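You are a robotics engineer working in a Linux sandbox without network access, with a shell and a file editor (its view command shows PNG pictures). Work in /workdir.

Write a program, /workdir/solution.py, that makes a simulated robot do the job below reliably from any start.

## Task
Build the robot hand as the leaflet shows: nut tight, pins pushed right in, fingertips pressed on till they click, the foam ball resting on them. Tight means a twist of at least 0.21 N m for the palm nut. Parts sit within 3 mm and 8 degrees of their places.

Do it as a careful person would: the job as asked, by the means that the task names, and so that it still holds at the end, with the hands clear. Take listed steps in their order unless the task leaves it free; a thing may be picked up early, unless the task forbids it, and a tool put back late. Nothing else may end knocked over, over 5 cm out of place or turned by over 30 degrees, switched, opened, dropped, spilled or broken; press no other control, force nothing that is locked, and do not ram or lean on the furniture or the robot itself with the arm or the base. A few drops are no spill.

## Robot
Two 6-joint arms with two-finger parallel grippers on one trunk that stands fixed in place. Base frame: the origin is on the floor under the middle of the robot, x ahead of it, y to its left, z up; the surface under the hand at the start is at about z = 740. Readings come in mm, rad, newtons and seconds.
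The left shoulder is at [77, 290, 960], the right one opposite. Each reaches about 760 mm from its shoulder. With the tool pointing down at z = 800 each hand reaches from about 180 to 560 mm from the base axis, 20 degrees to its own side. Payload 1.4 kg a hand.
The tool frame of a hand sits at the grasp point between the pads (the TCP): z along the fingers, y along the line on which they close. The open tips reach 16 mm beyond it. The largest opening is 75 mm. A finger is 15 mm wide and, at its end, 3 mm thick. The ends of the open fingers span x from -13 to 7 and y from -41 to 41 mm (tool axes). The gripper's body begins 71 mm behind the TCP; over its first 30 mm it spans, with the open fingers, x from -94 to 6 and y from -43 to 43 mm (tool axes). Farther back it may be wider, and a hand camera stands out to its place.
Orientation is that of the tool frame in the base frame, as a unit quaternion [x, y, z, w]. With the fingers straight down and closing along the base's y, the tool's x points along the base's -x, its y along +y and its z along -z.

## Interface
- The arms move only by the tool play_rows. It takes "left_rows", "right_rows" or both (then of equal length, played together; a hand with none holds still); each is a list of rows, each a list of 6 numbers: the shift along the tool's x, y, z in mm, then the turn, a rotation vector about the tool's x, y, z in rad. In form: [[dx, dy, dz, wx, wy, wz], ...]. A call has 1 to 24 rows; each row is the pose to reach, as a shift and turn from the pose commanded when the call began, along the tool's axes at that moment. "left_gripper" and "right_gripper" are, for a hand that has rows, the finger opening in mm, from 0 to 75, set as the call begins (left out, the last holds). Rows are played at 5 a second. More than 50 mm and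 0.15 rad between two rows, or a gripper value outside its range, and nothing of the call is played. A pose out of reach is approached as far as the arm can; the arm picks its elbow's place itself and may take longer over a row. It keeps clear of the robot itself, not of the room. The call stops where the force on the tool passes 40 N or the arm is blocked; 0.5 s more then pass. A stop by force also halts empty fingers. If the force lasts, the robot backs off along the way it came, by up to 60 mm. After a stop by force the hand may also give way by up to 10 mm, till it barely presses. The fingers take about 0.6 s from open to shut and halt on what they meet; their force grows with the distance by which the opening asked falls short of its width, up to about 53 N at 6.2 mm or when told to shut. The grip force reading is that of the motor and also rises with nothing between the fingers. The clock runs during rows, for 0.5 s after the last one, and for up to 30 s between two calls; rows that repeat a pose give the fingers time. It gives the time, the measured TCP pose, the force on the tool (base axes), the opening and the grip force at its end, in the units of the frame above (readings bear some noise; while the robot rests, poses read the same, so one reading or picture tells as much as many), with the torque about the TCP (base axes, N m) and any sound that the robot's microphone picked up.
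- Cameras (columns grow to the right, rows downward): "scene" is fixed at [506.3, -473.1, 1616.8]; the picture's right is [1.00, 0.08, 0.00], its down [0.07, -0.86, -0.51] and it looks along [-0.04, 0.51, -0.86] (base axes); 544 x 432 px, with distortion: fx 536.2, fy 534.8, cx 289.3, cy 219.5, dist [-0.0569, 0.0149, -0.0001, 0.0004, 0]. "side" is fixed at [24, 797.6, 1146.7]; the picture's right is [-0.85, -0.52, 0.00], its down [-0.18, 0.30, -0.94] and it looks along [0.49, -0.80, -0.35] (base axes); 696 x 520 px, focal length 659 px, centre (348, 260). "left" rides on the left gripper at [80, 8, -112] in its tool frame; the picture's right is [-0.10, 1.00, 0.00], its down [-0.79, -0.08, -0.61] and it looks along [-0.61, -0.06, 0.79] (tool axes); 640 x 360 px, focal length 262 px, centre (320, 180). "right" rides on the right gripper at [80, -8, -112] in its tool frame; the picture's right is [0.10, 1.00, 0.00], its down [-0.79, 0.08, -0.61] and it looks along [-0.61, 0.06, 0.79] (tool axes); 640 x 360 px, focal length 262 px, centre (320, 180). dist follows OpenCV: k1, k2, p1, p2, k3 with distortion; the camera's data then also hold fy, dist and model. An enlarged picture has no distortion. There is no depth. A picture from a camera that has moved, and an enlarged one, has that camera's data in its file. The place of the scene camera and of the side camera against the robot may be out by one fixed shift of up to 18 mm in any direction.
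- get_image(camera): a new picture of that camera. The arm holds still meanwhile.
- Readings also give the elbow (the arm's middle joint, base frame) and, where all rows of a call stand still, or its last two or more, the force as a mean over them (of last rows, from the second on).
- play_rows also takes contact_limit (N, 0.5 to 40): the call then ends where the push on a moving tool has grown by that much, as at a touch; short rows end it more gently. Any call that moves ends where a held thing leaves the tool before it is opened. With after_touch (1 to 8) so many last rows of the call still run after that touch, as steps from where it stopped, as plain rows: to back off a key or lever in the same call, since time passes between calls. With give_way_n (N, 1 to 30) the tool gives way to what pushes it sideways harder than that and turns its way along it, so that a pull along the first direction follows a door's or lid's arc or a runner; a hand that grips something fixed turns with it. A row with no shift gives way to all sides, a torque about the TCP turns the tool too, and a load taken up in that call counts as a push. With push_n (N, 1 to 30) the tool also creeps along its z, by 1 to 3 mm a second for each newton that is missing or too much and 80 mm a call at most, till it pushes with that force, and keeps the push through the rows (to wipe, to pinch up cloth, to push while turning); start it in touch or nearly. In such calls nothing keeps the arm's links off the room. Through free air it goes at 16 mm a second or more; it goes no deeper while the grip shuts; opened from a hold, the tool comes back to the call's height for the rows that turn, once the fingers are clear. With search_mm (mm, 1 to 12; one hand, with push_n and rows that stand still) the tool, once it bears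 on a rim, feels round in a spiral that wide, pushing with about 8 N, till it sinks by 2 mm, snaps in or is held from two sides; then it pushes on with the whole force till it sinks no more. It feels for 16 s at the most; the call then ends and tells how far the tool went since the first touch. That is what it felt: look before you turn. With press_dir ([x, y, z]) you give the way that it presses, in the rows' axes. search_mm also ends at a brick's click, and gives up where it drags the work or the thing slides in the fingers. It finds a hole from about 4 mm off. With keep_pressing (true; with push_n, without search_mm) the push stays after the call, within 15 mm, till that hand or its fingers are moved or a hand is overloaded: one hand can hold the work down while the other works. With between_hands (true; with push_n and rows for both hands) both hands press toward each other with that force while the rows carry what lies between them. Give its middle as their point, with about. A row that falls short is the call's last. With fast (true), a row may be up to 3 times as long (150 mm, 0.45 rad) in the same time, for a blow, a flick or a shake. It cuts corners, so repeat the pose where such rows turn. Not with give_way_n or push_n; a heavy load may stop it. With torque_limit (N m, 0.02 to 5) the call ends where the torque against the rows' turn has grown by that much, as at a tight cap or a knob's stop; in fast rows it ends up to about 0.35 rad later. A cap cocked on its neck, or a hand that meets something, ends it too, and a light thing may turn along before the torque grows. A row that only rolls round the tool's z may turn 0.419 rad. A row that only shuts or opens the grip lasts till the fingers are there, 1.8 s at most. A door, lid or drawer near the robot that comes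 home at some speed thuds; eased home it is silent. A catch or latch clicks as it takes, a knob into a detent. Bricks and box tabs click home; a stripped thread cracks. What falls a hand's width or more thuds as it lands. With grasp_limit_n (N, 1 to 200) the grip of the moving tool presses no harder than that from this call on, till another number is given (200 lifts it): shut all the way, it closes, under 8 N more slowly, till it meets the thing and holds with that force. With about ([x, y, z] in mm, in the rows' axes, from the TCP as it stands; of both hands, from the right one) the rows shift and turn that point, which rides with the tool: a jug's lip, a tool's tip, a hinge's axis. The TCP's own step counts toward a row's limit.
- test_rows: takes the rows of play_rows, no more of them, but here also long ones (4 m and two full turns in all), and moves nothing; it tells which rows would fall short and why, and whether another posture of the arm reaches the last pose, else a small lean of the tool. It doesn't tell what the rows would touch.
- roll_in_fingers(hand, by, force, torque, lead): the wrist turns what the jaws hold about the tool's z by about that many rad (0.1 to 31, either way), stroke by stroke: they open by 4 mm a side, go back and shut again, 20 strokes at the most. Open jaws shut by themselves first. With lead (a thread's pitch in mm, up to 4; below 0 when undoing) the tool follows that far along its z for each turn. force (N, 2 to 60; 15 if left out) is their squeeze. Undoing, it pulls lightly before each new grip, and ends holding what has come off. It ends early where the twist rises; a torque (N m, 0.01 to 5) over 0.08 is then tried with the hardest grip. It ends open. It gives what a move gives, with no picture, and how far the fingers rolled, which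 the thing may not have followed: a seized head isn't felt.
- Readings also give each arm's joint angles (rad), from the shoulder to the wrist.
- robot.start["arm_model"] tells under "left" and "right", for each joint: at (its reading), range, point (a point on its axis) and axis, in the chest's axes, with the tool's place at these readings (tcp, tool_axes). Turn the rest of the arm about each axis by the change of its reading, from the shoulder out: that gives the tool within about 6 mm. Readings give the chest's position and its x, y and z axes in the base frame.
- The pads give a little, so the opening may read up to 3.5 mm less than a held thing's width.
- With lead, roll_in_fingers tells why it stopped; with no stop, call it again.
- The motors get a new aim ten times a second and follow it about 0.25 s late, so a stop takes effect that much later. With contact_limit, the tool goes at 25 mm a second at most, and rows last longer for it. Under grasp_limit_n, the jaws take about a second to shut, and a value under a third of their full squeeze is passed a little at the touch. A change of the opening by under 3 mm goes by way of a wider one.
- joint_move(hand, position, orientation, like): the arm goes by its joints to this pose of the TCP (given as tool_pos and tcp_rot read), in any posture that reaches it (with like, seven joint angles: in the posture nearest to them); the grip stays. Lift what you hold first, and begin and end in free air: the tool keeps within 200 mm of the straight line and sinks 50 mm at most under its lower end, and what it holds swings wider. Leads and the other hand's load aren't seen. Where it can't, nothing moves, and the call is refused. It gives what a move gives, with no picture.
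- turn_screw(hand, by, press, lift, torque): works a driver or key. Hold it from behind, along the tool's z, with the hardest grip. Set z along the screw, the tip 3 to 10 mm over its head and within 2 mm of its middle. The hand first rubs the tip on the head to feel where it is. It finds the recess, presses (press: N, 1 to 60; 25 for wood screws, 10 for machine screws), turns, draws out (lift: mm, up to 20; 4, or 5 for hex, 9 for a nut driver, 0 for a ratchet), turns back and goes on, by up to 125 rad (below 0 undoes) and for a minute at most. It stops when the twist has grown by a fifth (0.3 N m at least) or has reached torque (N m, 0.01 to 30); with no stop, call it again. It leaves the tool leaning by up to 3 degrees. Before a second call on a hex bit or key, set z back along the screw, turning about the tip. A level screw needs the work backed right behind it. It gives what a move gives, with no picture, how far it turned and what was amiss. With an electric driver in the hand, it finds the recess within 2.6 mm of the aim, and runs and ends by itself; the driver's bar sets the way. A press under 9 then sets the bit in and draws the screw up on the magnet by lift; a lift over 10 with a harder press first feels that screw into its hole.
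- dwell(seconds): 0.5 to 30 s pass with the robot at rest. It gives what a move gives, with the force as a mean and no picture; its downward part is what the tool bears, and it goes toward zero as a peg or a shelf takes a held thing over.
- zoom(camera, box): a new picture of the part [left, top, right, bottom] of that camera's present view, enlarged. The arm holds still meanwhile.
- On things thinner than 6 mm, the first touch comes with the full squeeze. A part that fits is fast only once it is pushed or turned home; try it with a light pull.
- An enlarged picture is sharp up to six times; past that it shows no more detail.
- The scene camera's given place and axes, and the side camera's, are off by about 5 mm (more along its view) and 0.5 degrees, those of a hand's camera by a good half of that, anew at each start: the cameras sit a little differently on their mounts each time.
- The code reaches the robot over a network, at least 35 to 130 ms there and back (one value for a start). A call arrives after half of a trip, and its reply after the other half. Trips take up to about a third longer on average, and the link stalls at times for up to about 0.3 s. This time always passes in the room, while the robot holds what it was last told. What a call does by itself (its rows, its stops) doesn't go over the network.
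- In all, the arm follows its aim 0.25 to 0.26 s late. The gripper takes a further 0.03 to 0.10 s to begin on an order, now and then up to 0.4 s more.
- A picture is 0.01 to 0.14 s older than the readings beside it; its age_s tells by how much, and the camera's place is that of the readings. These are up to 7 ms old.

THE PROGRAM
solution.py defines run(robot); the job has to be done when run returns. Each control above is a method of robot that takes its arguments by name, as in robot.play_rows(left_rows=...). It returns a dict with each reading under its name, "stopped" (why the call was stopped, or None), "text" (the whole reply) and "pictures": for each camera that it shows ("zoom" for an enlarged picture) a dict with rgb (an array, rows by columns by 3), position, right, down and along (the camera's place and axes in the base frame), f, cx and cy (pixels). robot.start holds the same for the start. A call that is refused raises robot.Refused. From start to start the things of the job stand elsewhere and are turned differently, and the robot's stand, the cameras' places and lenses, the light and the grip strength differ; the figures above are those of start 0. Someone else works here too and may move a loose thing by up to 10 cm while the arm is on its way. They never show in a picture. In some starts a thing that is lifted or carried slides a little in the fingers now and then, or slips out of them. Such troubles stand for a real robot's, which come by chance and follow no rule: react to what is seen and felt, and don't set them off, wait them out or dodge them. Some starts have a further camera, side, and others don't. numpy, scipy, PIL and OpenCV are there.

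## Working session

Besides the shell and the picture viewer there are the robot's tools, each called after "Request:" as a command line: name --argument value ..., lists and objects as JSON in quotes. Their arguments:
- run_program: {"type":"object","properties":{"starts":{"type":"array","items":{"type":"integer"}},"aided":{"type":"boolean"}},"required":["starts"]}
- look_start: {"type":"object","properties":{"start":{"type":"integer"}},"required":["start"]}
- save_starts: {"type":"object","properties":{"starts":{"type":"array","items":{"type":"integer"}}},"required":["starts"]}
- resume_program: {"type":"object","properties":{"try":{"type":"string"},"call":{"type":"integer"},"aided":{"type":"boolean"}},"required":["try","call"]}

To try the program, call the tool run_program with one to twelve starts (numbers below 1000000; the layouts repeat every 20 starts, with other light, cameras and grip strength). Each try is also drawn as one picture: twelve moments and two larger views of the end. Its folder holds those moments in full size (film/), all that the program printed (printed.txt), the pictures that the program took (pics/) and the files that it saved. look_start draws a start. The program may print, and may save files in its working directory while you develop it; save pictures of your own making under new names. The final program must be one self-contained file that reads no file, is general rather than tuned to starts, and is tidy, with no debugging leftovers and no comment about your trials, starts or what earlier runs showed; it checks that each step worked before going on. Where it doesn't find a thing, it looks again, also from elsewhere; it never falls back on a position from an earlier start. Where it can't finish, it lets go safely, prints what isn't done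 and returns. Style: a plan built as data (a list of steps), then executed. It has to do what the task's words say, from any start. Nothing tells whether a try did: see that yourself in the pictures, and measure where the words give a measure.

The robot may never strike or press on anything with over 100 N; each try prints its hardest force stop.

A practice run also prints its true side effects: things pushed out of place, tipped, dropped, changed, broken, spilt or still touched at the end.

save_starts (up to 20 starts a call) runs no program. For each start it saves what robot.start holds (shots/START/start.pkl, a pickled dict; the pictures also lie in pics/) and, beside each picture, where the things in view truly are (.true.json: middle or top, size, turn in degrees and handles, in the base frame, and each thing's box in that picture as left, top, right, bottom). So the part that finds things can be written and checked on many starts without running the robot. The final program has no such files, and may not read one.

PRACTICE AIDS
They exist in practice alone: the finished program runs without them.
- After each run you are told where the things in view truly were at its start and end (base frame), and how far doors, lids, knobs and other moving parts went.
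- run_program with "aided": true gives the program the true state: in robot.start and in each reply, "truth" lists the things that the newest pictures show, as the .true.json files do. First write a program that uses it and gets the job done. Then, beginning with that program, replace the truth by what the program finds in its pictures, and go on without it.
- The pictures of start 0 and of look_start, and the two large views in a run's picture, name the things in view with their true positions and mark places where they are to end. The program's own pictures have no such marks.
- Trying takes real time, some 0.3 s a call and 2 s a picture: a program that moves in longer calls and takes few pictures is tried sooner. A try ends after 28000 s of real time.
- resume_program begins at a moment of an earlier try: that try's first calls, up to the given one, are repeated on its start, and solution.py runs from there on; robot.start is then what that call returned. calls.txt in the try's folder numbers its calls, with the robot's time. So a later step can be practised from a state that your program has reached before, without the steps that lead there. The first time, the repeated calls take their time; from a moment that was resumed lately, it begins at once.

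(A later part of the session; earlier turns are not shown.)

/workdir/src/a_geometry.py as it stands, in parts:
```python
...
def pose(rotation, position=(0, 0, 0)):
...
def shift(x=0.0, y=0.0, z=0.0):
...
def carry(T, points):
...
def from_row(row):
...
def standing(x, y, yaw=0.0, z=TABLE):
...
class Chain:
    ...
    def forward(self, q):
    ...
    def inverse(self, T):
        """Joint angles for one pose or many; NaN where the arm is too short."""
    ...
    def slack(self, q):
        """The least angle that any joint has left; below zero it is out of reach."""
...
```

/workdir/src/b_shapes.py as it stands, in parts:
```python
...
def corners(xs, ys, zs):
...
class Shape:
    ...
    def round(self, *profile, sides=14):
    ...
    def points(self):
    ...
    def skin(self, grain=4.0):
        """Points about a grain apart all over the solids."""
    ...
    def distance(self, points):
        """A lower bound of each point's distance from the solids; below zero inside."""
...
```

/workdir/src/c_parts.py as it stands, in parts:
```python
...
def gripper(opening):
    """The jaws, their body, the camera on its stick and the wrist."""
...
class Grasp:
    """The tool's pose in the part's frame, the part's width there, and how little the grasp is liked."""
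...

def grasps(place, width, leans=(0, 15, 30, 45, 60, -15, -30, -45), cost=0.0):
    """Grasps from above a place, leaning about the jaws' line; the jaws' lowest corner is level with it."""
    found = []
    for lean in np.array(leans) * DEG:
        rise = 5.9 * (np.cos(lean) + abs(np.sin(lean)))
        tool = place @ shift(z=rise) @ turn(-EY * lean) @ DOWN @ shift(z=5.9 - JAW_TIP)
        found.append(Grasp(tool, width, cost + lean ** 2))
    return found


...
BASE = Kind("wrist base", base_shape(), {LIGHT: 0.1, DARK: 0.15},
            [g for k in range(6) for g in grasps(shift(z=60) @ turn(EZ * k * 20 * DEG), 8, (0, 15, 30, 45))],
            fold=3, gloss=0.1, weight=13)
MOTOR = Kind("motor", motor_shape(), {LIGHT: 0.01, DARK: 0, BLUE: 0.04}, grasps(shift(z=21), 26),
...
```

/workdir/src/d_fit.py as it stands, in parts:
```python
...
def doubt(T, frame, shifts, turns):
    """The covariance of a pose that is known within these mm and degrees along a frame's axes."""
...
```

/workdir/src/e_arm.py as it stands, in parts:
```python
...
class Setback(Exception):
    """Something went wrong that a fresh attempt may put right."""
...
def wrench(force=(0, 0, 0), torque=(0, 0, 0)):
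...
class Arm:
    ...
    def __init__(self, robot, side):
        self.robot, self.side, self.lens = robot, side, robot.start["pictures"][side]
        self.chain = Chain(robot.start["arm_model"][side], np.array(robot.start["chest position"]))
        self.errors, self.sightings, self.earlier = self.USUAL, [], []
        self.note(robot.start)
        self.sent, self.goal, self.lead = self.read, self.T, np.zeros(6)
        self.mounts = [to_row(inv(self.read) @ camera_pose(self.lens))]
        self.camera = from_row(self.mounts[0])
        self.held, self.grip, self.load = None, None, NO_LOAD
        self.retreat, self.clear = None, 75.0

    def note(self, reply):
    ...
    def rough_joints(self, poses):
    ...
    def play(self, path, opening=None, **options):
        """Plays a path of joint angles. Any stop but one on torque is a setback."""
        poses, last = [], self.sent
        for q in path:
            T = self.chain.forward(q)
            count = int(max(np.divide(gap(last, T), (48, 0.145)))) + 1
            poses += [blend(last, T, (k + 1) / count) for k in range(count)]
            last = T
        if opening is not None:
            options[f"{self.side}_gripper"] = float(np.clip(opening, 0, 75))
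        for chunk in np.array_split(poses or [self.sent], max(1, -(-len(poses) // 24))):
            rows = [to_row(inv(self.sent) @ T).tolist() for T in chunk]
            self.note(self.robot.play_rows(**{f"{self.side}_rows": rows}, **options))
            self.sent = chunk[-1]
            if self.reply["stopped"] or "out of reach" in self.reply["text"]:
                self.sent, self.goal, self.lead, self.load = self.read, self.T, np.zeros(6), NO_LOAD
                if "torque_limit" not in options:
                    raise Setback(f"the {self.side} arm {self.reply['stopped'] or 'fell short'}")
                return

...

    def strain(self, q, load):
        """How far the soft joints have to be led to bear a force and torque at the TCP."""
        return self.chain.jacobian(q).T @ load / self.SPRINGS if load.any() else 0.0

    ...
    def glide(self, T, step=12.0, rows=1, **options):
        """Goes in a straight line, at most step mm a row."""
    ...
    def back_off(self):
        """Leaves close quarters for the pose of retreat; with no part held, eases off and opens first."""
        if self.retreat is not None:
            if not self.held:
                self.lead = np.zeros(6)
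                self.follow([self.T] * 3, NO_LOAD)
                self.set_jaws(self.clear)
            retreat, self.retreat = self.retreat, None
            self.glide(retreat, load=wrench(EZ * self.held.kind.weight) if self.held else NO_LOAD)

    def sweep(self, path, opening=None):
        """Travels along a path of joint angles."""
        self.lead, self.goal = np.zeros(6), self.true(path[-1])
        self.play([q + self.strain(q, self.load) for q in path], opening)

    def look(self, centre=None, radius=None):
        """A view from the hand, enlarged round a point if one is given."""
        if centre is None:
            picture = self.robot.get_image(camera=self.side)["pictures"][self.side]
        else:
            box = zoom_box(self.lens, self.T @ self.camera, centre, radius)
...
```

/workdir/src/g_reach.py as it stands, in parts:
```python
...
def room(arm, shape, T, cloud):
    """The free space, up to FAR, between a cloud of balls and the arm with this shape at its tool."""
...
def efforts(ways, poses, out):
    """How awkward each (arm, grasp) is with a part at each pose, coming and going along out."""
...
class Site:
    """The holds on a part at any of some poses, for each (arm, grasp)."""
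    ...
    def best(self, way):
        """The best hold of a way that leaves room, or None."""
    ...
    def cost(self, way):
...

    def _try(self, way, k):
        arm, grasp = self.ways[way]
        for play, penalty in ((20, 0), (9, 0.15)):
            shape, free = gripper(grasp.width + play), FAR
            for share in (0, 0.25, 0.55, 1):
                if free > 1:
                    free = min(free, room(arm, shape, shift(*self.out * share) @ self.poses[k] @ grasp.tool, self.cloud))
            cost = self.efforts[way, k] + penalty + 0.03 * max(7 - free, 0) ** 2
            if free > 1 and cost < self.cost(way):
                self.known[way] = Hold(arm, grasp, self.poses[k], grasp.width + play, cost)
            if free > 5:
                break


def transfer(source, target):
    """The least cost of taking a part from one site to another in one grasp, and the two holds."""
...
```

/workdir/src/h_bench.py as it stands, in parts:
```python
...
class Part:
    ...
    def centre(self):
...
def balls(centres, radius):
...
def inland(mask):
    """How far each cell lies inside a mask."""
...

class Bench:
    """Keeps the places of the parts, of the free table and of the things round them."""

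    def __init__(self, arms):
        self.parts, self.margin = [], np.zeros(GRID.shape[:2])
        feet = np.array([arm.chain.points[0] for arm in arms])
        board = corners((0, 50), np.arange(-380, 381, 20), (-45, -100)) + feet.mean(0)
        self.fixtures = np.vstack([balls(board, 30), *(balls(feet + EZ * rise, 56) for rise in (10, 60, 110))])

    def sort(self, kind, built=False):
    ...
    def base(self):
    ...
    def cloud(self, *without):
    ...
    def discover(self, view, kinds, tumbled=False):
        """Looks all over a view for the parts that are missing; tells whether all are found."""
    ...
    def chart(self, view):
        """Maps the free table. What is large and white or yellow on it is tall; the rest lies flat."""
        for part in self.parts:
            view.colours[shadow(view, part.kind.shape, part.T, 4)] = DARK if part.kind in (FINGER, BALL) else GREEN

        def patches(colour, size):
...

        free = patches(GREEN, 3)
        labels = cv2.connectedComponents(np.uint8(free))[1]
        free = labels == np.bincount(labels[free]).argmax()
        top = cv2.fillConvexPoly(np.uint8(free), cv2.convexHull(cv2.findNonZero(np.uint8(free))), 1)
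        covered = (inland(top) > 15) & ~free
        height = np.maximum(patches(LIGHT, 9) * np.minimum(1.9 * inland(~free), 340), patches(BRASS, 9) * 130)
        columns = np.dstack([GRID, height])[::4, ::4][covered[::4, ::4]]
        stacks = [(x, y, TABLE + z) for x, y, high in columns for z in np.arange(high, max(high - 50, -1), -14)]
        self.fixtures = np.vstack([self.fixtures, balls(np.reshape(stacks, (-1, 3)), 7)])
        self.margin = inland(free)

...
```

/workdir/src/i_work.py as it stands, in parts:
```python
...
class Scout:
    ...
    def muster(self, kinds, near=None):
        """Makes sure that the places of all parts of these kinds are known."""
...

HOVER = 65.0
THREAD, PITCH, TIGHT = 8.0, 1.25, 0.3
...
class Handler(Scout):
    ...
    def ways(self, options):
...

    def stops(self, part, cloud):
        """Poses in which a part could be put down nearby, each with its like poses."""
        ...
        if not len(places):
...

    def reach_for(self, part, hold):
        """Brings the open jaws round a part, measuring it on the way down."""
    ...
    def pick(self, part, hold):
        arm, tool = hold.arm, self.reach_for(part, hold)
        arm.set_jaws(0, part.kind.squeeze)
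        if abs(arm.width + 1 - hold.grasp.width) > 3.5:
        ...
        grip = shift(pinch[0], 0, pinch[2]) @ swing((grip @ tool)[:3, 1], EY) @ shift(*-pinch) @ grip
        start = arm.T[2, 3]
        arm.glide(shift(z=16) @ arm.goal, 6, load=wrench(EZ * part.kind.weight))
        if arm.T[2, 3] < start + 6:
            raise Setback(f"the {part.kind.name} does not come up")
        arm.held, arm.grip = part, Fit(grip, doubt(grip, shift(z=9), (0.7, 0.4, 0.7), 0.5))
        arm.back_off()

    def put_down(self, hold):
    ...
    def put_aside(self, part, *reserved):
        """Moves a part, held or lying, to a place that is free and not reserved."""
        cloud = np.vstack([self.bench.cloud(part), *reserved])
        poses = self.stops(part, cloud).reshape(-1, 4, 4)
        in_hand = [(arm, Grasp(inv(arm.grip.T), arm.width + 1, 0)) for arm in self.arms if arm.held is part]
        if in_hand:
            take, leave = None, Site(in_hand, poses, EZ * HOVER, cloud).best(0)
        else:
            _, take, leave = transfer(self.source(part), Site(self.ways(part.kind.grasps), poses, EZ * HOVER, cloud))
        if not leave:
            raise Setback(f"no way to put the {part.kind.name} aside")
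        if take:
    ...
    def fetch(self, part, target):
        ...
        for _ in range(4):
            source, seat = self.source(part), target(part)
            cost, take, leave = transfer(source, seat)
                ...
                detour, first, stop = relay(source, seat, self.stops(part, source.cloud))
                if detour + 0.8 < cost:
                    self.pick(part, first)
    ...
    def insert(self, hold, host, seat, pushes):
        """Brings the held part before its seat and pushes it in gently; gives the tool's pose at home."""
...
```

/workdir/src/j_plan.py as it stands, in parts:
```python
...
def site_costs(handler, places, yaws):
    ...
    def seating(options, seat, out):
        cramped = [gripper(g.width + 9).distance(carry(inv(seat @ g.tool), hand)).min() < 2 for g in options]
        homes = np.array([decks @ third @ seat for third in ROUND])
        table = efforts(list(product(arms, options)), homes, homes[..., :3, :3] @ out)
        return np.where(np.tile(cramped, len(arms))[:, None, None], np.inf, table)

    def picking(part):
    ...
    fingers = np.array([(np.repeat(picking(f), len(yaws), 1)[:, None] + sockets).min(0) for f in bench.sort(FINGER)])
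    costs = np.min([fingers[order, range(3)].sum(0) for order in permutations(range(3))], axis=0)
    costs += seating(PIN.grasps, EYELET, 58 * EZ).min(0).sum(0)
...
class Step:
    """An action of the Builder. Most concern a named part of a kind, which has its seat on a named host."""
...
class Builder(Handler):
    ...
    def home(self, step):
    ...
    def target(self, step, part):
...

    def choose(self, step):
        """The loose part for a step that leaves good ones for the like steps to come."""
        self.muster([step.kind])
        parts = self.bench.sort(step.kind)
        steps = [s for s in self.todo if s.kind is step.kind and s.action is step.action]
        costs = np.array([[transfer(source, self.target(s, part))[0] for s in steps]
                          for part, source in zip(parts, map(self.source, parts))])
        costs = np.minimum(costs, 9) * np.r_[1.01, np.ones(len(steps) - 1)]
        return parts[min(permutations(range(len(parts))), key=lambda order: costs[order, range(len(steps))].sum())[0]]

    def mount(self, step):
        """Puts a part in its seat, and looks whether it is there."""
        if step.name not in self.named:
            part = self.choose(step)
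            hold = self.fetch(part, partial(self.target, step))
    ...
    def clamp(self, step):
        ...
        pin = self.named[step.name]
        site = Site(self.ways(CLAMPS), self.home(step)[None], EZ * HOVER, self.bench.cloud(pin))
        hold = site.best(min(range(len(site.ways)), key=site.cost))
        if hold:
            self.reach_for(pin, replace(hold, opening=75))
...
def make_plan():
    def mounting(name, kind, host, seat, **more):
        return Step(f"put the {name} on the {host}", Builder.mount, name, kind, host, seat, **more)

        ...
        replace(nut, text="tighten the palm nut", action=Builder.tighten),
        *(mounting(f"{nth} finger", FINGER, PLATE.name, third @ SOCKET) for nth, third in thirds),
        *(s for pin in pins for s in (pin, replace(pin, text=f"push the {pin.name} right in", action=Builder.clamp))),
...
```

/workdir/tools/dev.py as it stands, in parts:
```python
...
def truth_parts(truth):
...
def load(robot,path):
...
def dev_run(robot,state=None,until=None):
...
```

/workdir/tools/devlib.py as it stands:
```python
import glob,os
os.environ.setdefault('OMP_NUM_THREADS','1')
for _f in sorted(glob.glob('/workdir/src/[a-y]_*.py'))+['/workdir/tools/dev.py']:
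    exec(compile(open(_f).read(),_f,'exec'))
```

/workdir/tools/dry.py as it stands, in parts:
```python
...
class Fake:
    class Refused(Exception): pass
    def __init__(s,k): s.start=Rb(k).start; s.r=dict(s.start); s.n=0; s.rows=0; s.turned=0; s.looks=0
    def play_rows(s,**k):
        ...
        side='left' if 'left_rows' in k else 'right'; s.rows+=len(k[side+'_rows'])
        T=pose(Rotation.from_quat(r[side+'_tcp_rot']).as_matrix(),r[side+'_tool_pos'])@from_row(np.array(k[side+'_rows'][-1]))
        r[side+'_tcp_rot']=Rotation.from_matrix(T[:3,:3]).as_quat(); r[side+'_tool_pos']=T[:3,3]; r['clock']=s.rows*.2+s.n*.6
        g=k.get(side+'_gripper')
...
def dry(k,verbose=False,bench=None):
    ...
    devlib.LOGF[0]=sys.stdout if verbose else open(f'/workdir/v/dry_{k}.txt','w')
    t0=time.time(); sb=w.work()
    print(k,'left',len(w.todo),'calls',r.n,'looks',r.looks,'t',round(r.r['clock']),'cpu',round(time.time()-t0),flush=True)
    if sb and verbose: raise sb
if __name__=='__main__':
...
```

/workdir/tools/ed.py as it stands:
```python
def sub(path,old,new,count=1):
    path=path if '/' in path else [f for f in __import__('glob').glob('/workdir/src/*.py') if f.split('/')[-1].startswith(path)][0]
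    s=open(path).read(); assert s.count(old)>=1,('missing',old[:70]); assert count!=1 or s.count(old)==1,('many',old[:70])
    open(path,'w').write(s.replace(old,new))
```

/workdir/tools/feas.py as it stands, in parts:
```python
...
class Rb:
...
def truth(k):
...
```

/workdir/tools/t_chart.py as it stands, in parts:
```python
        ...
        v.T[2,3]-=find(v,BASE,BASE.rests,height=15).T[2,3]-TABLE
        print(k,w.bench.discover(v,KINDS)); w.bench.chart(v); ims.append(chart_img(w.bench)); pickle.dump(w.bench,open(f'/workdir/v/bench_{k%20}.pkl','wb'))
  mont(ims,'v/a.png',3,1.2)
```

```bash
cd /workdir && python - <<'E'
import sys; sys.path.insert(0,'tools')
from ed import sub
sub('e_','''                self.sent, self.goal, self.lead, self.load = self.read, self.T, np.zeros(6), NO_LOAD
''','''                self.goal, self.lead, self.load = self.T, np.zeros(6), self.burden()
                self.sent, self.halted = self.chain.forward(self.q + self.strain(self.q, self.load)), True
''')
sub('e_','''        self.retreat, self.clear = None, 75.0
''','''        self.retreat, self.clear, self.halted = None, 75.0, False
''')
sub('e_','''    def strain(self, q, load):''','''    def burden(self):
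        return wrench(EZ * self.held.kind.weight) if self.held else NO_LOAD

    def strain(self, q, load):''')
sub('e_','load=wrench(EZ * self.held.kind.weight) if self.held else NO_LOAD)','load=self.burden())')
sub('e_','''        self.play([q + self.strain(q, self.load) for q in path], opening)
''','''        self.play([q + self.strain(q, self.load) for q in path], opening)
        if self.halted and not self.held:
            self.halted = False
            if max(np.divide(gap(self.sent, self.read), (6, 0.03))) > 1:
                self.sent = self.read
                self.play(path[-1:])
''')
sub('i_','''        arm, tool = hold.arm, self.reach_for(part, hold)
        arm.set_jaws''','''        part.T = hold.T
        arm, tool = hold.arm, self.reach_for(part, hold)
        arm.set_jaws''')
sub('i_','''        start = arm.T[2, 3]
        arm.glide(shift(z=16) @ arm.goal, 6, load=wrench(EZ * part.kind.weight))
        if arm.T[2, 3] < start + 6:
            raise Setback(f"the {part.kind.name} does not come up")
        arm.held, arm.grip = part, Fit(grip, doubt(grip, shift(z=9), (0.7, 0.4, 0.7), 0.5))
        arm.back_off()
''','''        start, weight = arm.T[2, 3], wrench(EZ * part.kind.weight)
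        if part.kind is BASE:
            arm.glide(arm.goal, rows=4, load=0.7 * weight)
            arm.load, arm.retreat = weight, None
        else:
            arm.glide(shift(z=16) @ arm.goal, 6, load=weight)
            if arm.T[2, 3] < start + 6:
                raise Setback(f"the {part.kind.name} does not come up")
        arm.held, arm.grip = part, Fit(grip, doubt(grip, shift(z=9), (0.7, 0.4, 0.7), 0.5))
        arm.back_off()
''')
sub('c_','8, (0, 15, 30, 45))]','8, (0, 8, 15, 22, 28, 34))]')
sub('c_','gloss=0.1, weight=13','gloss=0.1, weight=12.3')
sub('tools/dry.py',"        r[side+'_tcp_rot']=","""        arm=s.w.arms[side=='right']; q=arm.chain.inverse(T); S=T
        if np.isnan(q).any() or (q<arm.chain.low).any() or (q>arm.chain.high).any(): print('   command out of reach',q.round(2).tolist(),s.w.todo[0].text)
        q0=q
        for _ in range(6): q0=q-arm.strain(q0,arm.load)
        T=arm.chain.forward(q0)
        if gap(S,T)[1]>.2: print('   lag',gap(S,T))
        r[side+'_tcp_rot']=""")
sub('tools/dry.py','''    t0=time.time()''','''    if k==1: w.scene=None
    t0=time.time()''')
E
(python tools/dry.py 0 1 2 3 5 > v/d1.txt 2>&1 & python tools/dry.py 6 7 8 10 11 > v/d2.txt 2>&1; wait); cat v/d1.txt v/d2.txt | cut -c1-150 | uniq -c; grep -h "wrist base" v/dry_*.txt
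```

```text
      7 put the third finger on the palm plate: no grasp takes the finger to its place
      1 0 left 12 calls 303 looks 64 t 502 cpu 21
      7 stand the wrist base within reach: no way to put the motor aside
      1 1 left 22 calls 0 looks 0 t 0 cpu 13
      1 
numpy/linalg/_linalg.py:2431: RuntimeWarning: invalid v
      1   r = _umath_linalg.det(a, signature=signature)
      2    command out of reach [1.33, 2.49, 1.14, -0.63, 1.3, 0.28] put the first motor on the wrist base
      1    command out of reach [1.34, 2.5, 0.63, 0.33, 1.3, 0.92] put the third motor on the wrist base
      1    command out of reach [1.33, 2.5, 0.63, 0.33, 1.3, 0.92] put the third motor on the wrist base
      1    command out of reach [1.31, nan, nan, nan, 1.34, -0.69] put the palm plate on the wrist base
      1 Traceback (most recent call last):
      1   File "/workdir/tools/dry.py", line 37, in <module>
      1     for k in sys.argv[1:]: dry(int(k),len(sys.argv)==2)
      1                            ~~~^^^^^^^^^^^^^^^^^^^^^^^^^
      1   File "/workdir/tools/dry.py", line 33, in dry
      1     t0=time.time(); sb=w.work()
      1                        ~~~~~~^^
      1   File "/workdir/src/j_plan.py", line 199, in work
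      1     self.todo[0].action(self, self.todo[0])
      1     ~~~~~~~~~~~~~~~~~~~^^^^^^^^^^^^^^^^^^^^
      1   File "/workdir/src/j_plan.py", line 131, in mount
      1     arm.back_off()
      1     ~~~~~~~~~~~~^^
      1   File "/workdir/src/e_arm.py", line 161, in back_off
      1     self.follow([self.T] * 3, NO_LOAD)
      1     ~~~~~~~~~~~^^^^^^^^^^^^^^^^^^^^^^^
      1   File "/workdir/src/e_arm.py", line 139, in follow
      1     self.play(path, **options)
      1     ~~~~~~~~~^^^^^^^^^^^^^^^^^
      1   File "/workdir/src/e_arm.py", line 115, in play
      1     self.note(self.robot.play_rows(**{f"{self.side}_rows": rows}, **options))
      1               ~~~~~~~~~~~~~~~~~~~~^^^^^^^^^^^^^^^^^^^^^^^^^^^^^^^^^^^^^^^^^^
      1   File "/workdir/tools/dry.py", line 17, in play_rows
      1     if gap(S,T)[1]>.2: print('   lag',gap(S,T))
      1        ~~~^^^^^
      1   File "/workdir/src/a_geometry.py", line 65, in gap
      1     row = to_row(inv(A) @ B)
      1   File "/workdir/src/a_geometry.py", line 60, in to_row
      1     return np.r_[T[:3, 3], Rotation.from_matrix(T[:3, :3]).as_rotvec()]
      1                            ~~~~~~~~~~~~~~~~~~~~^^^^^^^^^^^
      1   File "scipy/spatial/transform/_rotation.pyx", line 1159, in scipy.spatial.transform._rotation.Rotation.from_matrix
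      1     u, s, vh = gufunc(a, signature=signature)
      1                ~~~~~~^^^^^^^^^^^^^^^^^^^^^^^^
      1     raise LinAlgError("SVD did not converge")
      1 numpy.linalg.LinAlgError: SVD did not converge
      7 put the second pin on the palm plate: no grasp takes the pin to its place
      1 6 left 9 calls 329 looks 75 t 529 cpu 38
      7 stand the wrist base within reach: no way to put the pin aside
      1 7 left 22 calls 13 looks 3 t 24 cpu 20
      7 stand the wrist base within reach: no way to put the pin aside
      1 8 left 22 calls 0 looks 0 t 0 cpu 20
      7 put the third finger on the palm plate: no grasp takes the finger to its place
      1 10 left 12 calls 269 looks 61 t 435 cpu 14
      1 
numpy/linalg/_linalg.py:2431: RuntimeWarning: invalid v
      1   r = _umath_linalg.det(a, signature=signature)
      2    command out of reach [0.79, 2.07, 1.61, 0.02, 1.62, 1.4] put the second motor on the wrist base
      1    command out of reach [0.13, nan, nan, nan, 1.93, -0.15] put the third motor on the wrist base
      1 Traceback (most recent call last):
      1   File "/workdir/tools/dry.py", line 37, in <module>
      1     for k in sys.argv[1:]: dry(int(k),len(sys.argv)==2)
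      1                            ~~~^^^^^^^^^^^^^^^^^^^^^^^^^
      1   File "/workdir/tools/dry.py", line 33, in dry
      1     t0=time.time(); sb=w.work()
      1                        ~~~~~~^^
      1   File "/workdir/src/j_plan.py", line 199, in work
      1     self.todo[0].action(self, self.todo[0])
      1     ~~~~~~~~~~~~~~~~~~~^^^^^^^^^^^^^^^^^^^^
      1   File "/workdir/src/j_plan.py", line 126, in mount
      1     hold = self.fetch(part, partial(self.target, step))
      1   File "/workdir/src/i_work.py", line 266, in fetch
      1     self.put_down(stop)
      1     ~~~~~~~~~~~~~^^^^^^
      1   File "/workdir/tools/dev.py", line 71, in g
      1     r=f(self,*a,**k); dlog(' ',name,text(self,r,*a)); return r
      1   File "/workdir/src/i_work.py", line 240, in put_down
      1     arm.back_off()
      1     ~~~~~~~~~~~~^^
      1   File "/workdir/src/e_arm.py", line 161, in back_off
      1     self.follow([self.T] * 3, NO_LOAD)
      1     ~~~~~~~~~~~^^^^^^^^^^^^^^^^^^^^^^^
      1   File "/workdir/src/e_arm.py", line 139, in follow
      1     self.play(path, **options)
      1     ~~~~~~~~~^^^^^^^^^^^^^^^^^
      1   File "/workdir/src/e_arm.py", line 115, in play
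      1     self.note(self.robot.play_rows(**{f"{self.side}_rows": rows}, **options))
      1               ~~~~~~~~~~~~~~~~~~~~^^^^^^^^^^^^^^^^^^^^^^^^^^^^^^^^^^^^^^^^^^
      1   File "/workdir/tools/dry.py", line 17, in play_rows
      1     if gap(S,T)[1]>.2: print('   lag',gap(S,T))
      1        ~~~^^^^^
      1   File "/workdir/src/a_geometry.py", line 65, in gap
      1     row = to_row(inv(A) @ B)
      1   File "/workdir/src/a_geometry.py", line 60, in to_row
      1     return np.r_[T[:3, 3], Rotation.from_matrix(T[:3, :3]).as_rotvec()]
      1                            ~~~~~~~~~~~~~~~~~~~~^^^^^^^^^^^
      1   File "scipy/spatial/transform/_rotation.pyx", line 1159, in scipy.spatial.transform._rotation.Rotation.from_matrix
      1     u, s, vh = gufunc(a, signature=signature)
      1                ~~~~~~^^^^^^^^^^^^^^^^^^^^^^^^
      1     raise LinAlgError("SVD did not converge")
      1 numpy.linalg.LinAlgError: SVD did not converge
  pick wrist base l lean 22 open 28 cost 0.08 w=7 at [557.2  68.3]
  pick wrist base l lean 15 open 28 cost 0.05 w=7 at [524.9  78.2]
  pick wrist base l lean 15 open 28 cost 0.04 w=7 at [513.5  36.2]
  pick wrist base l lean 0 open 28 cost 0.00 w=7 at [413.1 141.2]
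  pick wrist base r lean 30 open 28 cost 0.14 w=7 at [572.4 -15.7]
  pick wrist base l lean 0 open 28 cost 0.03 w=7 at [473.9 120.8]
```

```bash
cd /workdir && python - <<'E'
import sys; sys.path.insert(0,'tools')
from ed import sub
sub('tools/dry.py',"T=pose(Rotation.from_quat(r[side+'_tcp_rot']).as_matrix(),r[side+'_tool_pos'])@from_row(np.array(k[side+'_rows'][-1]))","T=s.cmd[side]=s.cmd.get(side,pose(Rotation.from_quat(r[side+'_tcp_rot']).as_matrix(),r[side+'_tool_pos']))@from_row(np.array(k[side+'_rows'][-1]))")
sub('tools/dry.py','s.looks=0','s.looks=0; s.cmd={}')
sub('tools/dry.py',"    if k==1: w.scene=None\n","    w.ATTEMPTS=1\n")
sub('tools/dry.py',"    if sb and verbose: raise sb","    w.robot=None\n    for a in w.arms: a.robot=None\n    pickle.dump(w,open(f'/workdir/v/end_{k}.pkl','wb'))\n    if sb: import traceback; print('   ',' < '.join(f.name for f in traceback.extract_tb(sb.__traceback__)[::-1]))")
sub('j_','''    costs = np.min([fingers[order''','''    hops = (sockets[:, :, None] + sockets[:, None]).min(0)
    fingers = np.minimum(fingers, (fingers[:, :, None] + hops).min(1) + DETOUR)
    costs = np.min([fingers[order''')
sub('i_','HOVER = 65.0','HOVER, DETOUR = 65.0, 0.8')
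sub('i_','detour + 0.8 < cost','detour + DETOUR < cost')
sub('j_','''        parts = self.bench.sort(step.kind)
        steps = [s for s in self.todo if s.kind is step.kind and s.action is step.action]
        costs = np.array([[transfer(source, self.target(s, part))[0] for s in steps]
                          for part, source in zip(parts, map(self.source, parts))])
        costs = np.minimum(costs, 9) * np.r_[1.01, np.ones(len(steps) - 1)]
        return parts[min(permutations(range(len(parts))), key=lambda order: costs[order, range(len(steps))].sum())[0]]
''','''        parts, steps = self.bench.sort(step.kind), [step, *self.others(step)]
        costs = np.minimum([[self.cost(s, part) for s in steps] for part in parts], 9)
        costs[:, 0] = [-99 if gap(part.T, self.home(step))[0] < 20 else 1.01 * cost for part, cost in zip(parts, costs[:, 0])]
        return parts[min(permutations(range(len(parts))), key=lambda order: costs[order, range(len(steps))].sum())[0]]

    def number_sockets(self, step):
        """Lets the socket that is easiest to reach come last, so that it can serve as a stop for the other fingers."""
        self.muster([FINGER])
        costs = [min(self.cost(s, part) for part in self.bench.sort(FINGER)) for s in self.todo if s.kind is FINGER]
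        plate = self.named[PLATE.name]
        plate.T = plate.T @ ROUND[np.argmin(costs) - 2]

    def mount_finger(self, step):
        """Mounts a finger; if no one grasp serves, it is first stood in a free socket and gripped anew."""
        if step.name not in self.named and self.others(step):
            part = self.choose(step)
            detours = {stop: self.cost(stop, part) + transfer(self.target(stop, part), self.target(step, part))[0]
                       for stop in self.others(step)}
            stop = min(detours, key=detours.get)
            if detours[stop] + DETOUR < self.cost(step, part):
                self.mount(stop, part)
                self.named.pop(stop.name).built = False
        self.mount(step)
''')
sub('j_','''    def choose(self, step):''','''    def cost(self, step, part):
        return transfer(self.source(part), self.target(step, part))[0]

    def others(self, step):
        return [s for s in self.todo if s is not step and s.kind is step.kind and s.action is step.action]

    def choose(self, step):''')
sub('j_','''    def mount(self, step):
        """Puts a part in its seat, and looks whether it is there."""
        if step.name not in self.named:
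            part = self.choose(step)''','''    def mount(self, step, part=None):
        """Puts a part in its seat, and looks whether it is there."""
        if step.name not in self.named:
            part = part or self.choose(step)''')
sub('j_','''    def mounting(name, kind, host, seat, **more):
        return Step(f"put the {name} on the {host}", Builder.mount, name, kind, host, seat, **more)''','''    def mounting(name, kind, host, seat, action=Builder.mount, **more):
        return Step(f"put the {name} on the {host}", action, name, kind, host, seat, **more)''')
sub('j_','''        *(mounting(f"{nth} finger", FINGER, PLATE.name, third @ SOCKET) for''','''        Step("number the sockets", Builder.number_sockets),
        *(mounting(f"{nth} finger", FINGER, PLATE.name, third @ SOCKET, Builder.mount_finger) for''')
E
cat > tools/dryall.sh <<'E'
cd /workdir; ks=($(ls v/bench_*.pkl | sed 's/[^0-9]//g' | sort -n)); n=${#ks[@]}
(python tools/dry.py ${ks[@]:0:n/2} > v/d1.txt 2>&1 & python tools/dry.py ${ks[@]:n/2} > v/d2.txt 2>&1; wait); cat v/d1.txt v/d2.txt | grep -v '^ *[~^]*$' | cut -c1-150 | uniq -c | tail -${1:-60}
E
bash tools/dryall.sh
```

```text
      1 0 left 0 calls 356 looks 129 t 704 cpu 27
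      1 stand the wrist base within reach: no way to put the motor aside
      1 1 left 23 calls 0 looks 0 t 0 cpu 2
      1     put_aside < set_base < work
      1 2 left 0 calls 356 looks 133 t 702 cpu 17
      1 3 left 0 calls 349 looks 130 t 694 cpu 21
      1 5 left 0 calls 355 looks 133 t 702 cpu 17
      1 put the first pin on the palm plate: no grasp takes the pin to its place
      1 6 left 11 calls 172 looks 65 t 328 cpu 13
      1     fetch < mount < work
      1 stand the wrist base within reach: no way to put the pin aside
      1 7 left 23 calls 13 looks 3 t 24 cpu 3
      1     put_aside < set_base < work
      1 stand the wrist base within reach: no way to put the pin aside
      1 8 left 23 calls 0 looks 0 t 0 cpu 3
      1     put_aside < set_base < work
      1 10 left 0 calls 341 looks 126 t 661 cpu 26
      1 11 left 0 calls 344 looks 129 t 656 cpu 24
```

```bash
cd /workdir && cat > tools/t2.py <<'E'
from feas import *
import devlib
for k in (1,7,8):
    w=pickle.load(open(f'/workdir/v/end_{k}.pkl','rb')); print('start',k)
    for p in w.bench.parts:
        s=w.source(p); c=[s.cost(i) for i in range(len(s.ways))]
        print('  ',p.kind.name,p.centre,'reach',np.isfinite(s.efforts.min(1)).sum(),'room',np.isfinite(c).sum(),round(min(c),2))
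w=pickle.load(open(f'/workdir/v/end_6.pkl','rb')); print(w.bench.base.T[:2,3])
for p in w.bench.sort(PIN):
    s=w.source(p); print(p.centre,np.array([s.cost(i) for i in range(len(s.ways))]))
for st in w.todo[:6:2]:
    s=w.target(st,p); print(s.efforts.min(1)); print(np.array([s.cost(i) for i in range(len(s.ways))]))
E
cd tools; python t2.py | awk '!/room [1-9]/ || /room [12] /'
```

```text
start 1
   motor [801.  177.  765.2] reach 0 room 0 inf
   fingertip [ 664.8 -104.1  750. ] reach 3 room 1 0.33
start 7
   pin [256.  -81.7 747.2] reach 19 room 0 inf
start 8
   pin [224.9 117.5 746.5] reach 18 room 0 inf
[308. 135.]
[292.  -65.3 749.2] [0.  inf inf inf inf 0.1 inf inf 0.2 inf inf inf inf 0.2 inf inf 0.  inf inf inf inf 0.  0.3 inf inf inf inf inf inf inf inf inf]
[358.4 -70.1 749. ] [0.  0.1 0.2 0.4 inf inf inf inf inf inf inf inf inf inf inf inf 0.  0.1 0.2 0.4 inf 0.  inf inf inf inf inf inf inf inf inf inf]
[366.3  -1.9 746.7] [0.  0.  0.2 1.3 inf inf inf inf inf inf inf inf inf inf inf inf 0.  0.1 0.2 1.4 inf 0.1 0.8 inf inf 0.4 inf inf inf inf inf inf]
[0.  0.  0.4 0.6 inf 0.  0.2 inf inf inf inf inf inf inf inf inf 0.1 0.2 0.7 inf inf 0.1 0.3 0.5 0.1 0.1 0.2 0.5 0.9 0.2 0.4 0.6]
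[inf inf inf inf inf inf inf inf inf inf inf inf inf inf inf inf inf inf inf inf inf inf inf inf inf inf inf inf inf inf inf inf]
[inf inf inf inf inf 0.4 0.3 0.5 0.  0.1 0.2 0.5 0.8 0.1 0.4 0.9 0.2 0.  0.2 0.4 0.6 inf inf inf inf inf inf inf inf inf inf 0.8]
[inf inf inf inf inf inf inf inf 0.2 inf inf inf inf 0.2 inf 2.  inf inf inf 0.5 0.7 inf inf inf inf inf inf inf inf inf inf 1.9]
[inf inf inf inf inf inf 0.5 0.6 0.  0.1 0.2 0.5 0.9 0.1 0.2 inf inf inf inf inf inf inf inf 0.6 0.2 0.2 0.2 0.4 0.6 inf inf inf]
[inf inf inf inf inf inf inf inf 0.1 inf inf inf inf 0.2 0.4 inf inf inf inf inf inf inf inf inf inf inf inf inf inf inf inf inf]
```

```bash
cd /workdir && cat > tools/t2.py <<'E'
from feas import *
import devlib
for k,xy in ((7,(256,-81)),(8,(225,117))):
    w=pickle.load(open(f'/workdir/v/end_{k}.pkl','rb')); print('start',k)
    p=min(w.bench.parts,key=lambda p:np.linalg.norm(p.centre[:2]-xy)); s=w.source(p); print(p.T[:3,2])
    for i,(a,g) in enumerate(s.ways):
      for j in np.flatnonzero(np.isfinite(s.efforts[i])):
        T=s.poses[j]@g.tool; sh=gripper(27); d=sh.distance(carry(inv(T),s.cloud[:,:3]))-s.cloud[:,3]
        if T[2,2]<0: print(a.side,i%16,j,round(s.efforts[i,j],2),[round(float(room(a,sh,shift(z=h)@T,s.cloud))) for h in (0,16,36,65)],s.cloud[d.argmin()])
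w=pickle.load(open(f'/workdir/v/end_1.pkl','rb')); a=w.arms[0]; c=a.chain
print(c.foot,c.offset,c.upper,c.fore,c.drop,c.wrist,c.low,c.high, np.linalg.norm(c.foot-(797,188)))
for lean in (45,50,55,60,65,70,80):
  for z in (21,30,36):
    g=grasps(shift(z=z),26,(lean,))[0]; rs=np.arange(600,800); T=np.array([standing(*(c.foot+(r,0)))@g.tool for r in rs]); q=a.rough_joints(T)
    print(lean,z,rs[a.slack(T)>0.03].max(),rs[q[:,2]>c.low[2]+0.1].max(),q[~np.isnan(q[:,2])][-1].round(2).tolist(),'low',carry(T[0],gripper(46).points())[:,2].min().round()-TABLE)
E
cd tools; python t2.py; cd ..; python - <<'E'
import sys; sys.path.insert(0,'/workdir/tools')
from feas import *
for k in range(20):
    w=Builder(Rb(k),[]); d=sorted(((round(min(np.linalg.norm(p.centre[:2]-a.chain.foot) for a in w.arms)),p.kind.name) for p in truth_parts(truth(k))))
    print(k,d[-2:],d[0],min((round(p.centre[0]),p.kind.name) for p in truth_parts(truth(k))))
E
```

```text
start 7
[-0.9  0.4 -0. ]
left 0 0 0.01 [-9, -9, -8, 19] [110.1 -59.9 874.2  30. ]
left 1 0 0.05 [-24, -30, -29, -14] [110.1 -39.9 874.2  30. ]
left 2 0 0.18 [-47, -37, -31, -42] [110.1 -19.9 819.2  30. ]
left 3 0 0.39 [-25, -35, -39, -30] [110.1 -39.9 819.2  30. ]
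left 4 0 0.69 [-53, -49, -33, -35] [110.1 -19.9 874.2  30. ]
left 5 0 0.09 [-12, -4, 4, 15] [ 284.  -120.   784.4    7. ]
right 0 0 0.04 [-9, -9, -8, 19] [110.1 -59.9 874.2  30. ]
right 1 0 0.1 [-24, -30, -29, -14] [110.1 -39.9 874.2  30. ]
right 2 0 0.26 [-47, -37, -31, -42] [110.1 -19.9 819.2  30. ]
right 3 0 0.51 [-25, -35, -39, -30] [110.1 -39.9 819.2  30. ]
right 4 0 0.97 [-53, -49, -33, -35] [110.1 -19.9 874.2  30. ]
right 5 0 0.07 [-12, -4, 4, 15] [ 284.  -120.   784.4    7. ]
right 6 0 0.19 [-15, -11, -2, 8] [ 284.  -120.   784.4    7. ]
right 7 0 0.39 [-16, -16, -13, 0] [ 284.  -120.   784.4    7. ]
right 8 0 0.09 [-5, -5, -5, -5] [110.1 -79.9 874.2  30. ]
right 9 0 0.17 [-2, 8, 6, 20] [236. -96. 740.   7.]
right 13 0 0.12 [-19, -17, -21, -17] [110.1 -59.9 819.2  30. ]
right 14 0 0.25 [-52, -45, -35, -25] [110.1 -19.9 874.2  30. ]
right 15 0 0.46 [-61, -51, -62, -55] [110.1 -19.9 819.2  30. ]
start 8
[-0.9  0.5  0. ]
left 0 0 0.0 [-30, -29, -9, 19] [109.9 160.  874.1  30. ]
left 1 0 0.06 [-31, -44, -37, -11] [109.9 160.  874.1  30. ]
left 5 0 0.04 [-11, 0, 17, 30] [109.9 140.  874.1  30. ]
left 6 0 0.14 [0, 16, 30, 30] [312.   90.7 760.4   2. ]
left 7 0 0.54 [-16, -9, 7, 29] [305.2  39.  760.3   2. ]
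right 0 0 0.08 [-30, -29, -9, 19] [109.9 160.  874.1  30. ]
right 1 0 0.14 [-31, -44, -37, -11] [109.9 160.  874.1  30. ]
right 2 0 0.4 [-37, -27, -39, -33] [109.9 200.  819.1  30. ]
right 5 0 0.12 [-11, 0, 17, 30] [109.9 140.  874.1  30. ]
right 6 0 0.26 [0, 16, 30, 30] [312.   90.7 760.4   2. ]
right 7 0 0.49 [-16, -9, 7, 29] [305.2  39.  760.3   2. ]
right 8 0 0.05 [-26, -29, -29, -22] [109.9 140.  819.1  30. ]
right 9 0 0.1 [-9, -13, -15, 1] [109.9 120.  874.1  30. ]
right 10 0 0.26 [3, -1, 9, 23] [109.9 100.  874.1  30. ]
right 11 0 0.51 [-3, 9, 23, 30] [336.5  34.1 754.3   2. ]
right 12 0 0.86 [-28, -16, -5, 20] [345.5  35.6 742.    2. ]
right 13 0 0.09 [-40, -33, -28, -36] [109.9 160.  819.1  30. ]
right 14 0 0.26 [-62, -64, -55, -35] [109.9 180.  874.1  30. ]
[ 59.9 300.1] 19.952944644838784 264.0390122690207 252.23445442682882 73.98896157360232 [ -44.    -0.  -166.4] [-2.6 -1.5  0.  -1.5  0.  -2.1] [3.  2.1 3.1 1.5 3.1 2.1] 745.5754958419705
45 21 680 680 [0.0, 1.47, 0.37, 0.51, 1.57, 0.0] low 21.0
45 30 680 680 [0.0, 1.47, 0.35, 0.54, 1.57, 0.0] low 30.0
45 36 680 680 [0.0, 1.47, 0.32, 0.56, 1.57, 0.0] low 36.0
50 21 698 698 [0.0, 1.5, 0.36, 0.4, 1.57, 0.0] low 20.0
50 30 698 698 [0.0, 1.49, 0.35, 0.42, 1.57, 0.0] low 29.0
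50 36 698 698 [0.0, 1.49, 0.34, 0.44, 1.57, 0.0] low 35.0
55 21 714 714 [0.0, 1.53, 0.37, 0.28, 1.57, 0.0] low 7.0
55 30 714 714 [0.0, 1.51, 0.38, 0.29, 1.57, 0.0] low 16.0
55 36 714 714 [0.0, 1.5, 0.38, 0.31, 1.57, 0.0] low 22.0
60 21 729 729 [0.0, 1.59, 0.32, 0.19, 1.57, 0.0] low -7.0
60 30 729 729 [0.0, 1.55, 0.35, 0.19, 1.57, 0.0] low 2.0
60 36 729 729 [0.0, 1.53, 0.37, 0.19, 1.57, 0.0] low 8.0
65 21 741 741 [0.0, 1.61, 0.34, 0.06, 1.57, 0.0] low -20.0
65 30 741 741 [0.0, 1.57, 0.38, 0.05, 1.57, 0.0] low -11.0
65 36 742 742 [0.0, 1.58, 0.34, 0.08, 1.57, 0.0] low -5.0
70 21 751 751 [0.0, 1.66, 0.32, -0.06, 1.57, 0.0] low -33.0
70 30 752 752 [0.0, 1.64, 0.33, -0.04, 1.57, 0.0] low -24.0
70 36 752 752 [0.0, 1.6, 0.37, -0.05, 1.57, 0.0] low -18.0
80 21 762 762 [0.0, 1.71, 0.38, -0.34, 1.57, 0.0] low -57.0
80 30 764 764 [0.0, 1.7, 0.37, -0.32, 1.57, 0.0] low -48.0
80 36 765 765 [0.0, 1.68, 0.37, -0.31, 1.57, 0.0] low -42.0
0 [(542, 'fingertip'), (550, 'wrist base')] (232, 'foam ball') (290, 'pin')
1 [(636, 'fingertip'), (746, 'motor')] (313, 'foam ball') (346, 'pin')
2 [(550, 'finger'), (650, 'motor')] (301, 'palm plate') (323, 'pin')
3 [(550, 'finger'), (581, 'finger')] (268, 'pin') (285, 'pin')
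4 [(560, 'motor'), (576, 'finger')] (246, 'motor') (296, 'motor')
5 [(600, 'motor'), (608, 'motor')] (283, 'foam ball') (343, 'foam ball')
6 [(604, 'finger'), (619, 'finger')] (255, 'motor') (291, 'motor')
7 [(515, 'finger'), (529, 'finger')] (241, 'wrist base') (251, 'wrist base')
8 [(493, 'finger'), (530, 'finger')] (213, 'motor') (222, 'pin')
9 [(574, 'finger'), (580, 'finger')] (318, 'wrist base') (326, 'pin')
10 [(527, 'finger'), (551, 'finger')] (242, 'motor') (263, 'pin')
11 [(525, 'finger'), (541, 'motor')] (248, 'pin') (283, 'pin')
12 [(520, 'finger'), (538, 'finger')] (221, 'motor') (234, 'pin')
13 [(510, 'finger'), (551, 'palm nut')] (222, 'palm plate') (240, 'pin')
14 [(578, 'finger'), (600, 'finger')] (291, 'foam ball') (317, 'pin')
15 [(543, 'motor'), (559, 'fingertip')] (298, 'foam ball') (283, 'pin')
16 [(572, 'finger'), (607, 'finger')] (274, 'motor') (317, 'pin')
17 [(586, 'motor'), (597, 'palm nut')] (250, 'foam ball') (284, 'pin')
18 [(568, 'motor'), (603, 'fingertip')] (317, 'palm nut') (347, 'pin')
19 [(507, 'motor'), (511, 'finger')] (263, 'motor') (211, 'pin')
```

```bash
cd /workdir && python - <<'E'
import sys; sys.path.insert(0,'tools')
from ed import sub
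sub('c_','leans=(0, 15, 30, 45, 60, -15, -30, -45), cost=0.0','leans=(0, 11, 22, 33, 44, 54, -11, -22, -33, -44), cost=0.0')
sub('j_','''        cramped = [gripper(g.width + 9).distance(carry(inv(seat @ g.tool), hand)).min() < 2 for g in options]
        homes = np.array([decks @ third @ seat for third in ROUND])
        table = efforts(list(product(arms, options)), homes, homes[..., :3, :3] @ out)
        return np.where(np.tile(cramped, len(arms))[:, None, None], np.inf, table)
''','''        homes, cramped = np.array([decks @ third @ seat for third in ROUND]), []
        for grasp in options:
            shape, tools = gripper(grasp.width + 9), (grasp.tool, shift(*out) @ grasp.tool)
            points = np.vstack([carry(T, hull) for T in tools])
            points = points[carry(homes[0, 0], points)[:, 2] < bench.board[2] + 5]
            rear = (homes[:, :len(yaws), 0, :3] @ points.T).min(2, initial=0)
            cramped.append((homes[..., 0, 3] + np.tile(rear, len(places)) < bench.board[0] + 12)
                           | any(shape.distance(carry(inv(seat @ T), hand)).min() < 2 for T in tools))
        table = efforts(list(product(arms, options)), homes, homes[..., :3, :3] @ out)
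        return np.where(cramped * len(arms), np.inf, table)
''')
sub('h_','''        board = corners((0, 50), np.arange(-380, 381, 20), (-45, -100)) + feet.mean(0)
''','''        self.board = feet.mean(0) + (80, 0, -15)
        board = self.board + corners((-80, -30), np.arange(-380, 381, 20), (-30, -85))
''')
sub('h_','''        """Maps the free table. What is large and white or yellow on it is tall; the rest lies flat."""''','''        """Maps the free table, the leaflet that leans back on it and the yellow bin."""''')
sub('h_','''        free = patches(GREEN, 3)
        labels = cv2.connectedComponents(np.uint8(free))[1]
        free = labels == np.bincount(labels[free]).argmax()
''','''        free = largest(patches(GREEN, 3))
''')
sub('h_','''        height = np.maximum(patches(LIGHT, 9) * np.minimum(1.9 * inland(~free), 340), patches(BRASS, 9) * 130)
        columns = np.dstack([GRID, height])[::4, ::4][covered[::4, ::4]]
        stacks = [(x, y, TABLE + z) for x, y, high in columns for z in np.arange(high, max(high - 50, -1), -14)]
''','''        leaflet = largest(patches(LIGHT, 9) & covered) * np.minimum(1.9 * inland(~free), 340)
        columns = np.dstack([GRID, np.maximum(leaflet, patches(BRASS, 9) * 130)])[::4, ::4].reshape(-1, 3)
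        stacks = [(x, y, TABLE + z) for x, y, high in columns for z in np.arange(high, max(high - 50, 0), -14)]
''')
sub('h_','''class Bench:''','''def largest(mask):
    labels = cv2.connectedComponents(np.uint8(mask))[1]
    return mask & (labels == np.bincount(labels[mask], minlength=1).argmax())


class Bench:''')
sub('i_','''    def stops(self, part, cloud):''','''    def unblock(self, part):
        """Gives the holds on a part, after putting aside a neighbour that leaves no room for any."""
        source = self.source(part)
        if source.choice() is None:
            for other in (p for p in self.bench.parts if p is not part and not p.built and p.kind is not FINGER):
                hold = Site(source.ways, source.poses, source.out, self.bench.cloud(part, other)).choice()
                if hold and self.source(other).choice():
                    self.put_aside(other, balls(carry(hold.T @ hold.grasp.tool, gripper(hold.opening).skin(12)), 2))
                    return self.source(part)
        return source

    def stops(self, part, cloud):''')
sub('i_','''        cloud = np.vstack([self.bench.cloud(part), *reserved])
        poses = self.stops(part, cloud).reshape(-1, 4, 4)
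        in_hand = [(arm, Grasp(inv(arm.grip.T), arm.width + 1, 0)) for arm in self.arms if arm.held is part]
        if in_hand:
            take, leave = None, Site(in_hand, poses, EZ * HOVER, cloud).best(0)
        else:
            _, take, leave = transfer(self.source(part), Site(self.ways(part.kind.grasps), poses, EZ * HOVER, cloud))
''','''        in_hand = [(arm, Grasp(inv(arm.grip.T), arm.width + 1, 0)) for arm in self.arms if arm.held is part]
        source = None if in_hand else self.unblock(part)
        cloud = np.vstack([self.bench.cloud(part), *reserved])
        site = Site(in_hand or source.ways, self.stops(part, cloud).reshape(-1, 4, 4), EZ * HOVER, cloud)
        take, leave = (None, site.choice()) if in_hand else transfer(source, site)[1:]
''')
sub('i_','source, seat = self.source(part), target(part)','source, seat = self.unblock(part), target(part)')
sub('g_','''    def _try(self''','''    def choice(self):
        return self.best(min(range(len(self.ways)), key=self.cost))

    def _try(self''')
sub('j_','''        site = Site(self.ways(CLAMPS), self.home(step)[None], EZ * HOVER, self.bench.cloud(pin))
        hold = site.best(min(range(len(site.ways)), key=site.cost))
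''','''        hold = Site(self.ways(CLAMPS), self.home(step)[None], EZ * HOVER, self.bench.cloud(pin)).choice()
''')
sub('tools/t_chart.py',"print(k,w.bench.discover(v,KINDS));","w.bench.parts=pickle.load(open(f'/workdir/v/bench_{k%20}.pkl','rb')).parts;")
E
python tools/t_chart.py && bash tools/dryall.sh
cat > solution.py <<'E'
import sys; sys.path.insert(0,'/workdir/tools')
from devlib import *
def run(robot): dev_run(robot)
E
```

```text
      1 0 left 0 calls 356 looks 129 t 705 cpu 34
      1 stand the wrist base within reach: no way to put the motor aside
      1 1 left 23 calls 0 looks 0 t 0 cpu 2
      1     put_aside < set_base < work
      1 2 left 0 calls 361 looks 133 t 718 cpu 29
      1 3 left 0 calls 364 looks 133 t 726 cpu 31
      1    lag (np.float64(62.92042618940117), np.float64(0.2012832846311516))
      1 5 left 0 calls 339 looks 126 t 655 cpu 21
      1 put the second pin on the palm plate: no grasp takes the pin to its place
      1 6 left 9 calls 217 looks 78 t 422 cpu 19
      1     fetch < mount < work
      1 put the second finger on the palm plate: no grasp takes the finger to its place
      1 7 left 13 calls 140 looks 51 t 259 cpu 13
      1     fetch < mount < mount_finger < work
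      1 8 left 0 calls 390 looks 138 t 746 cpu 28
      1 put the first fingertip on the first finger: no clear way for the left arm
      1 10 left 5 calls 291 looks 107 t 570 cpu 29
      1     route < fly < travel < insert < g < mount < work
      1 11 left 0 calls 362 looks 132 t 696 cpu 32
```

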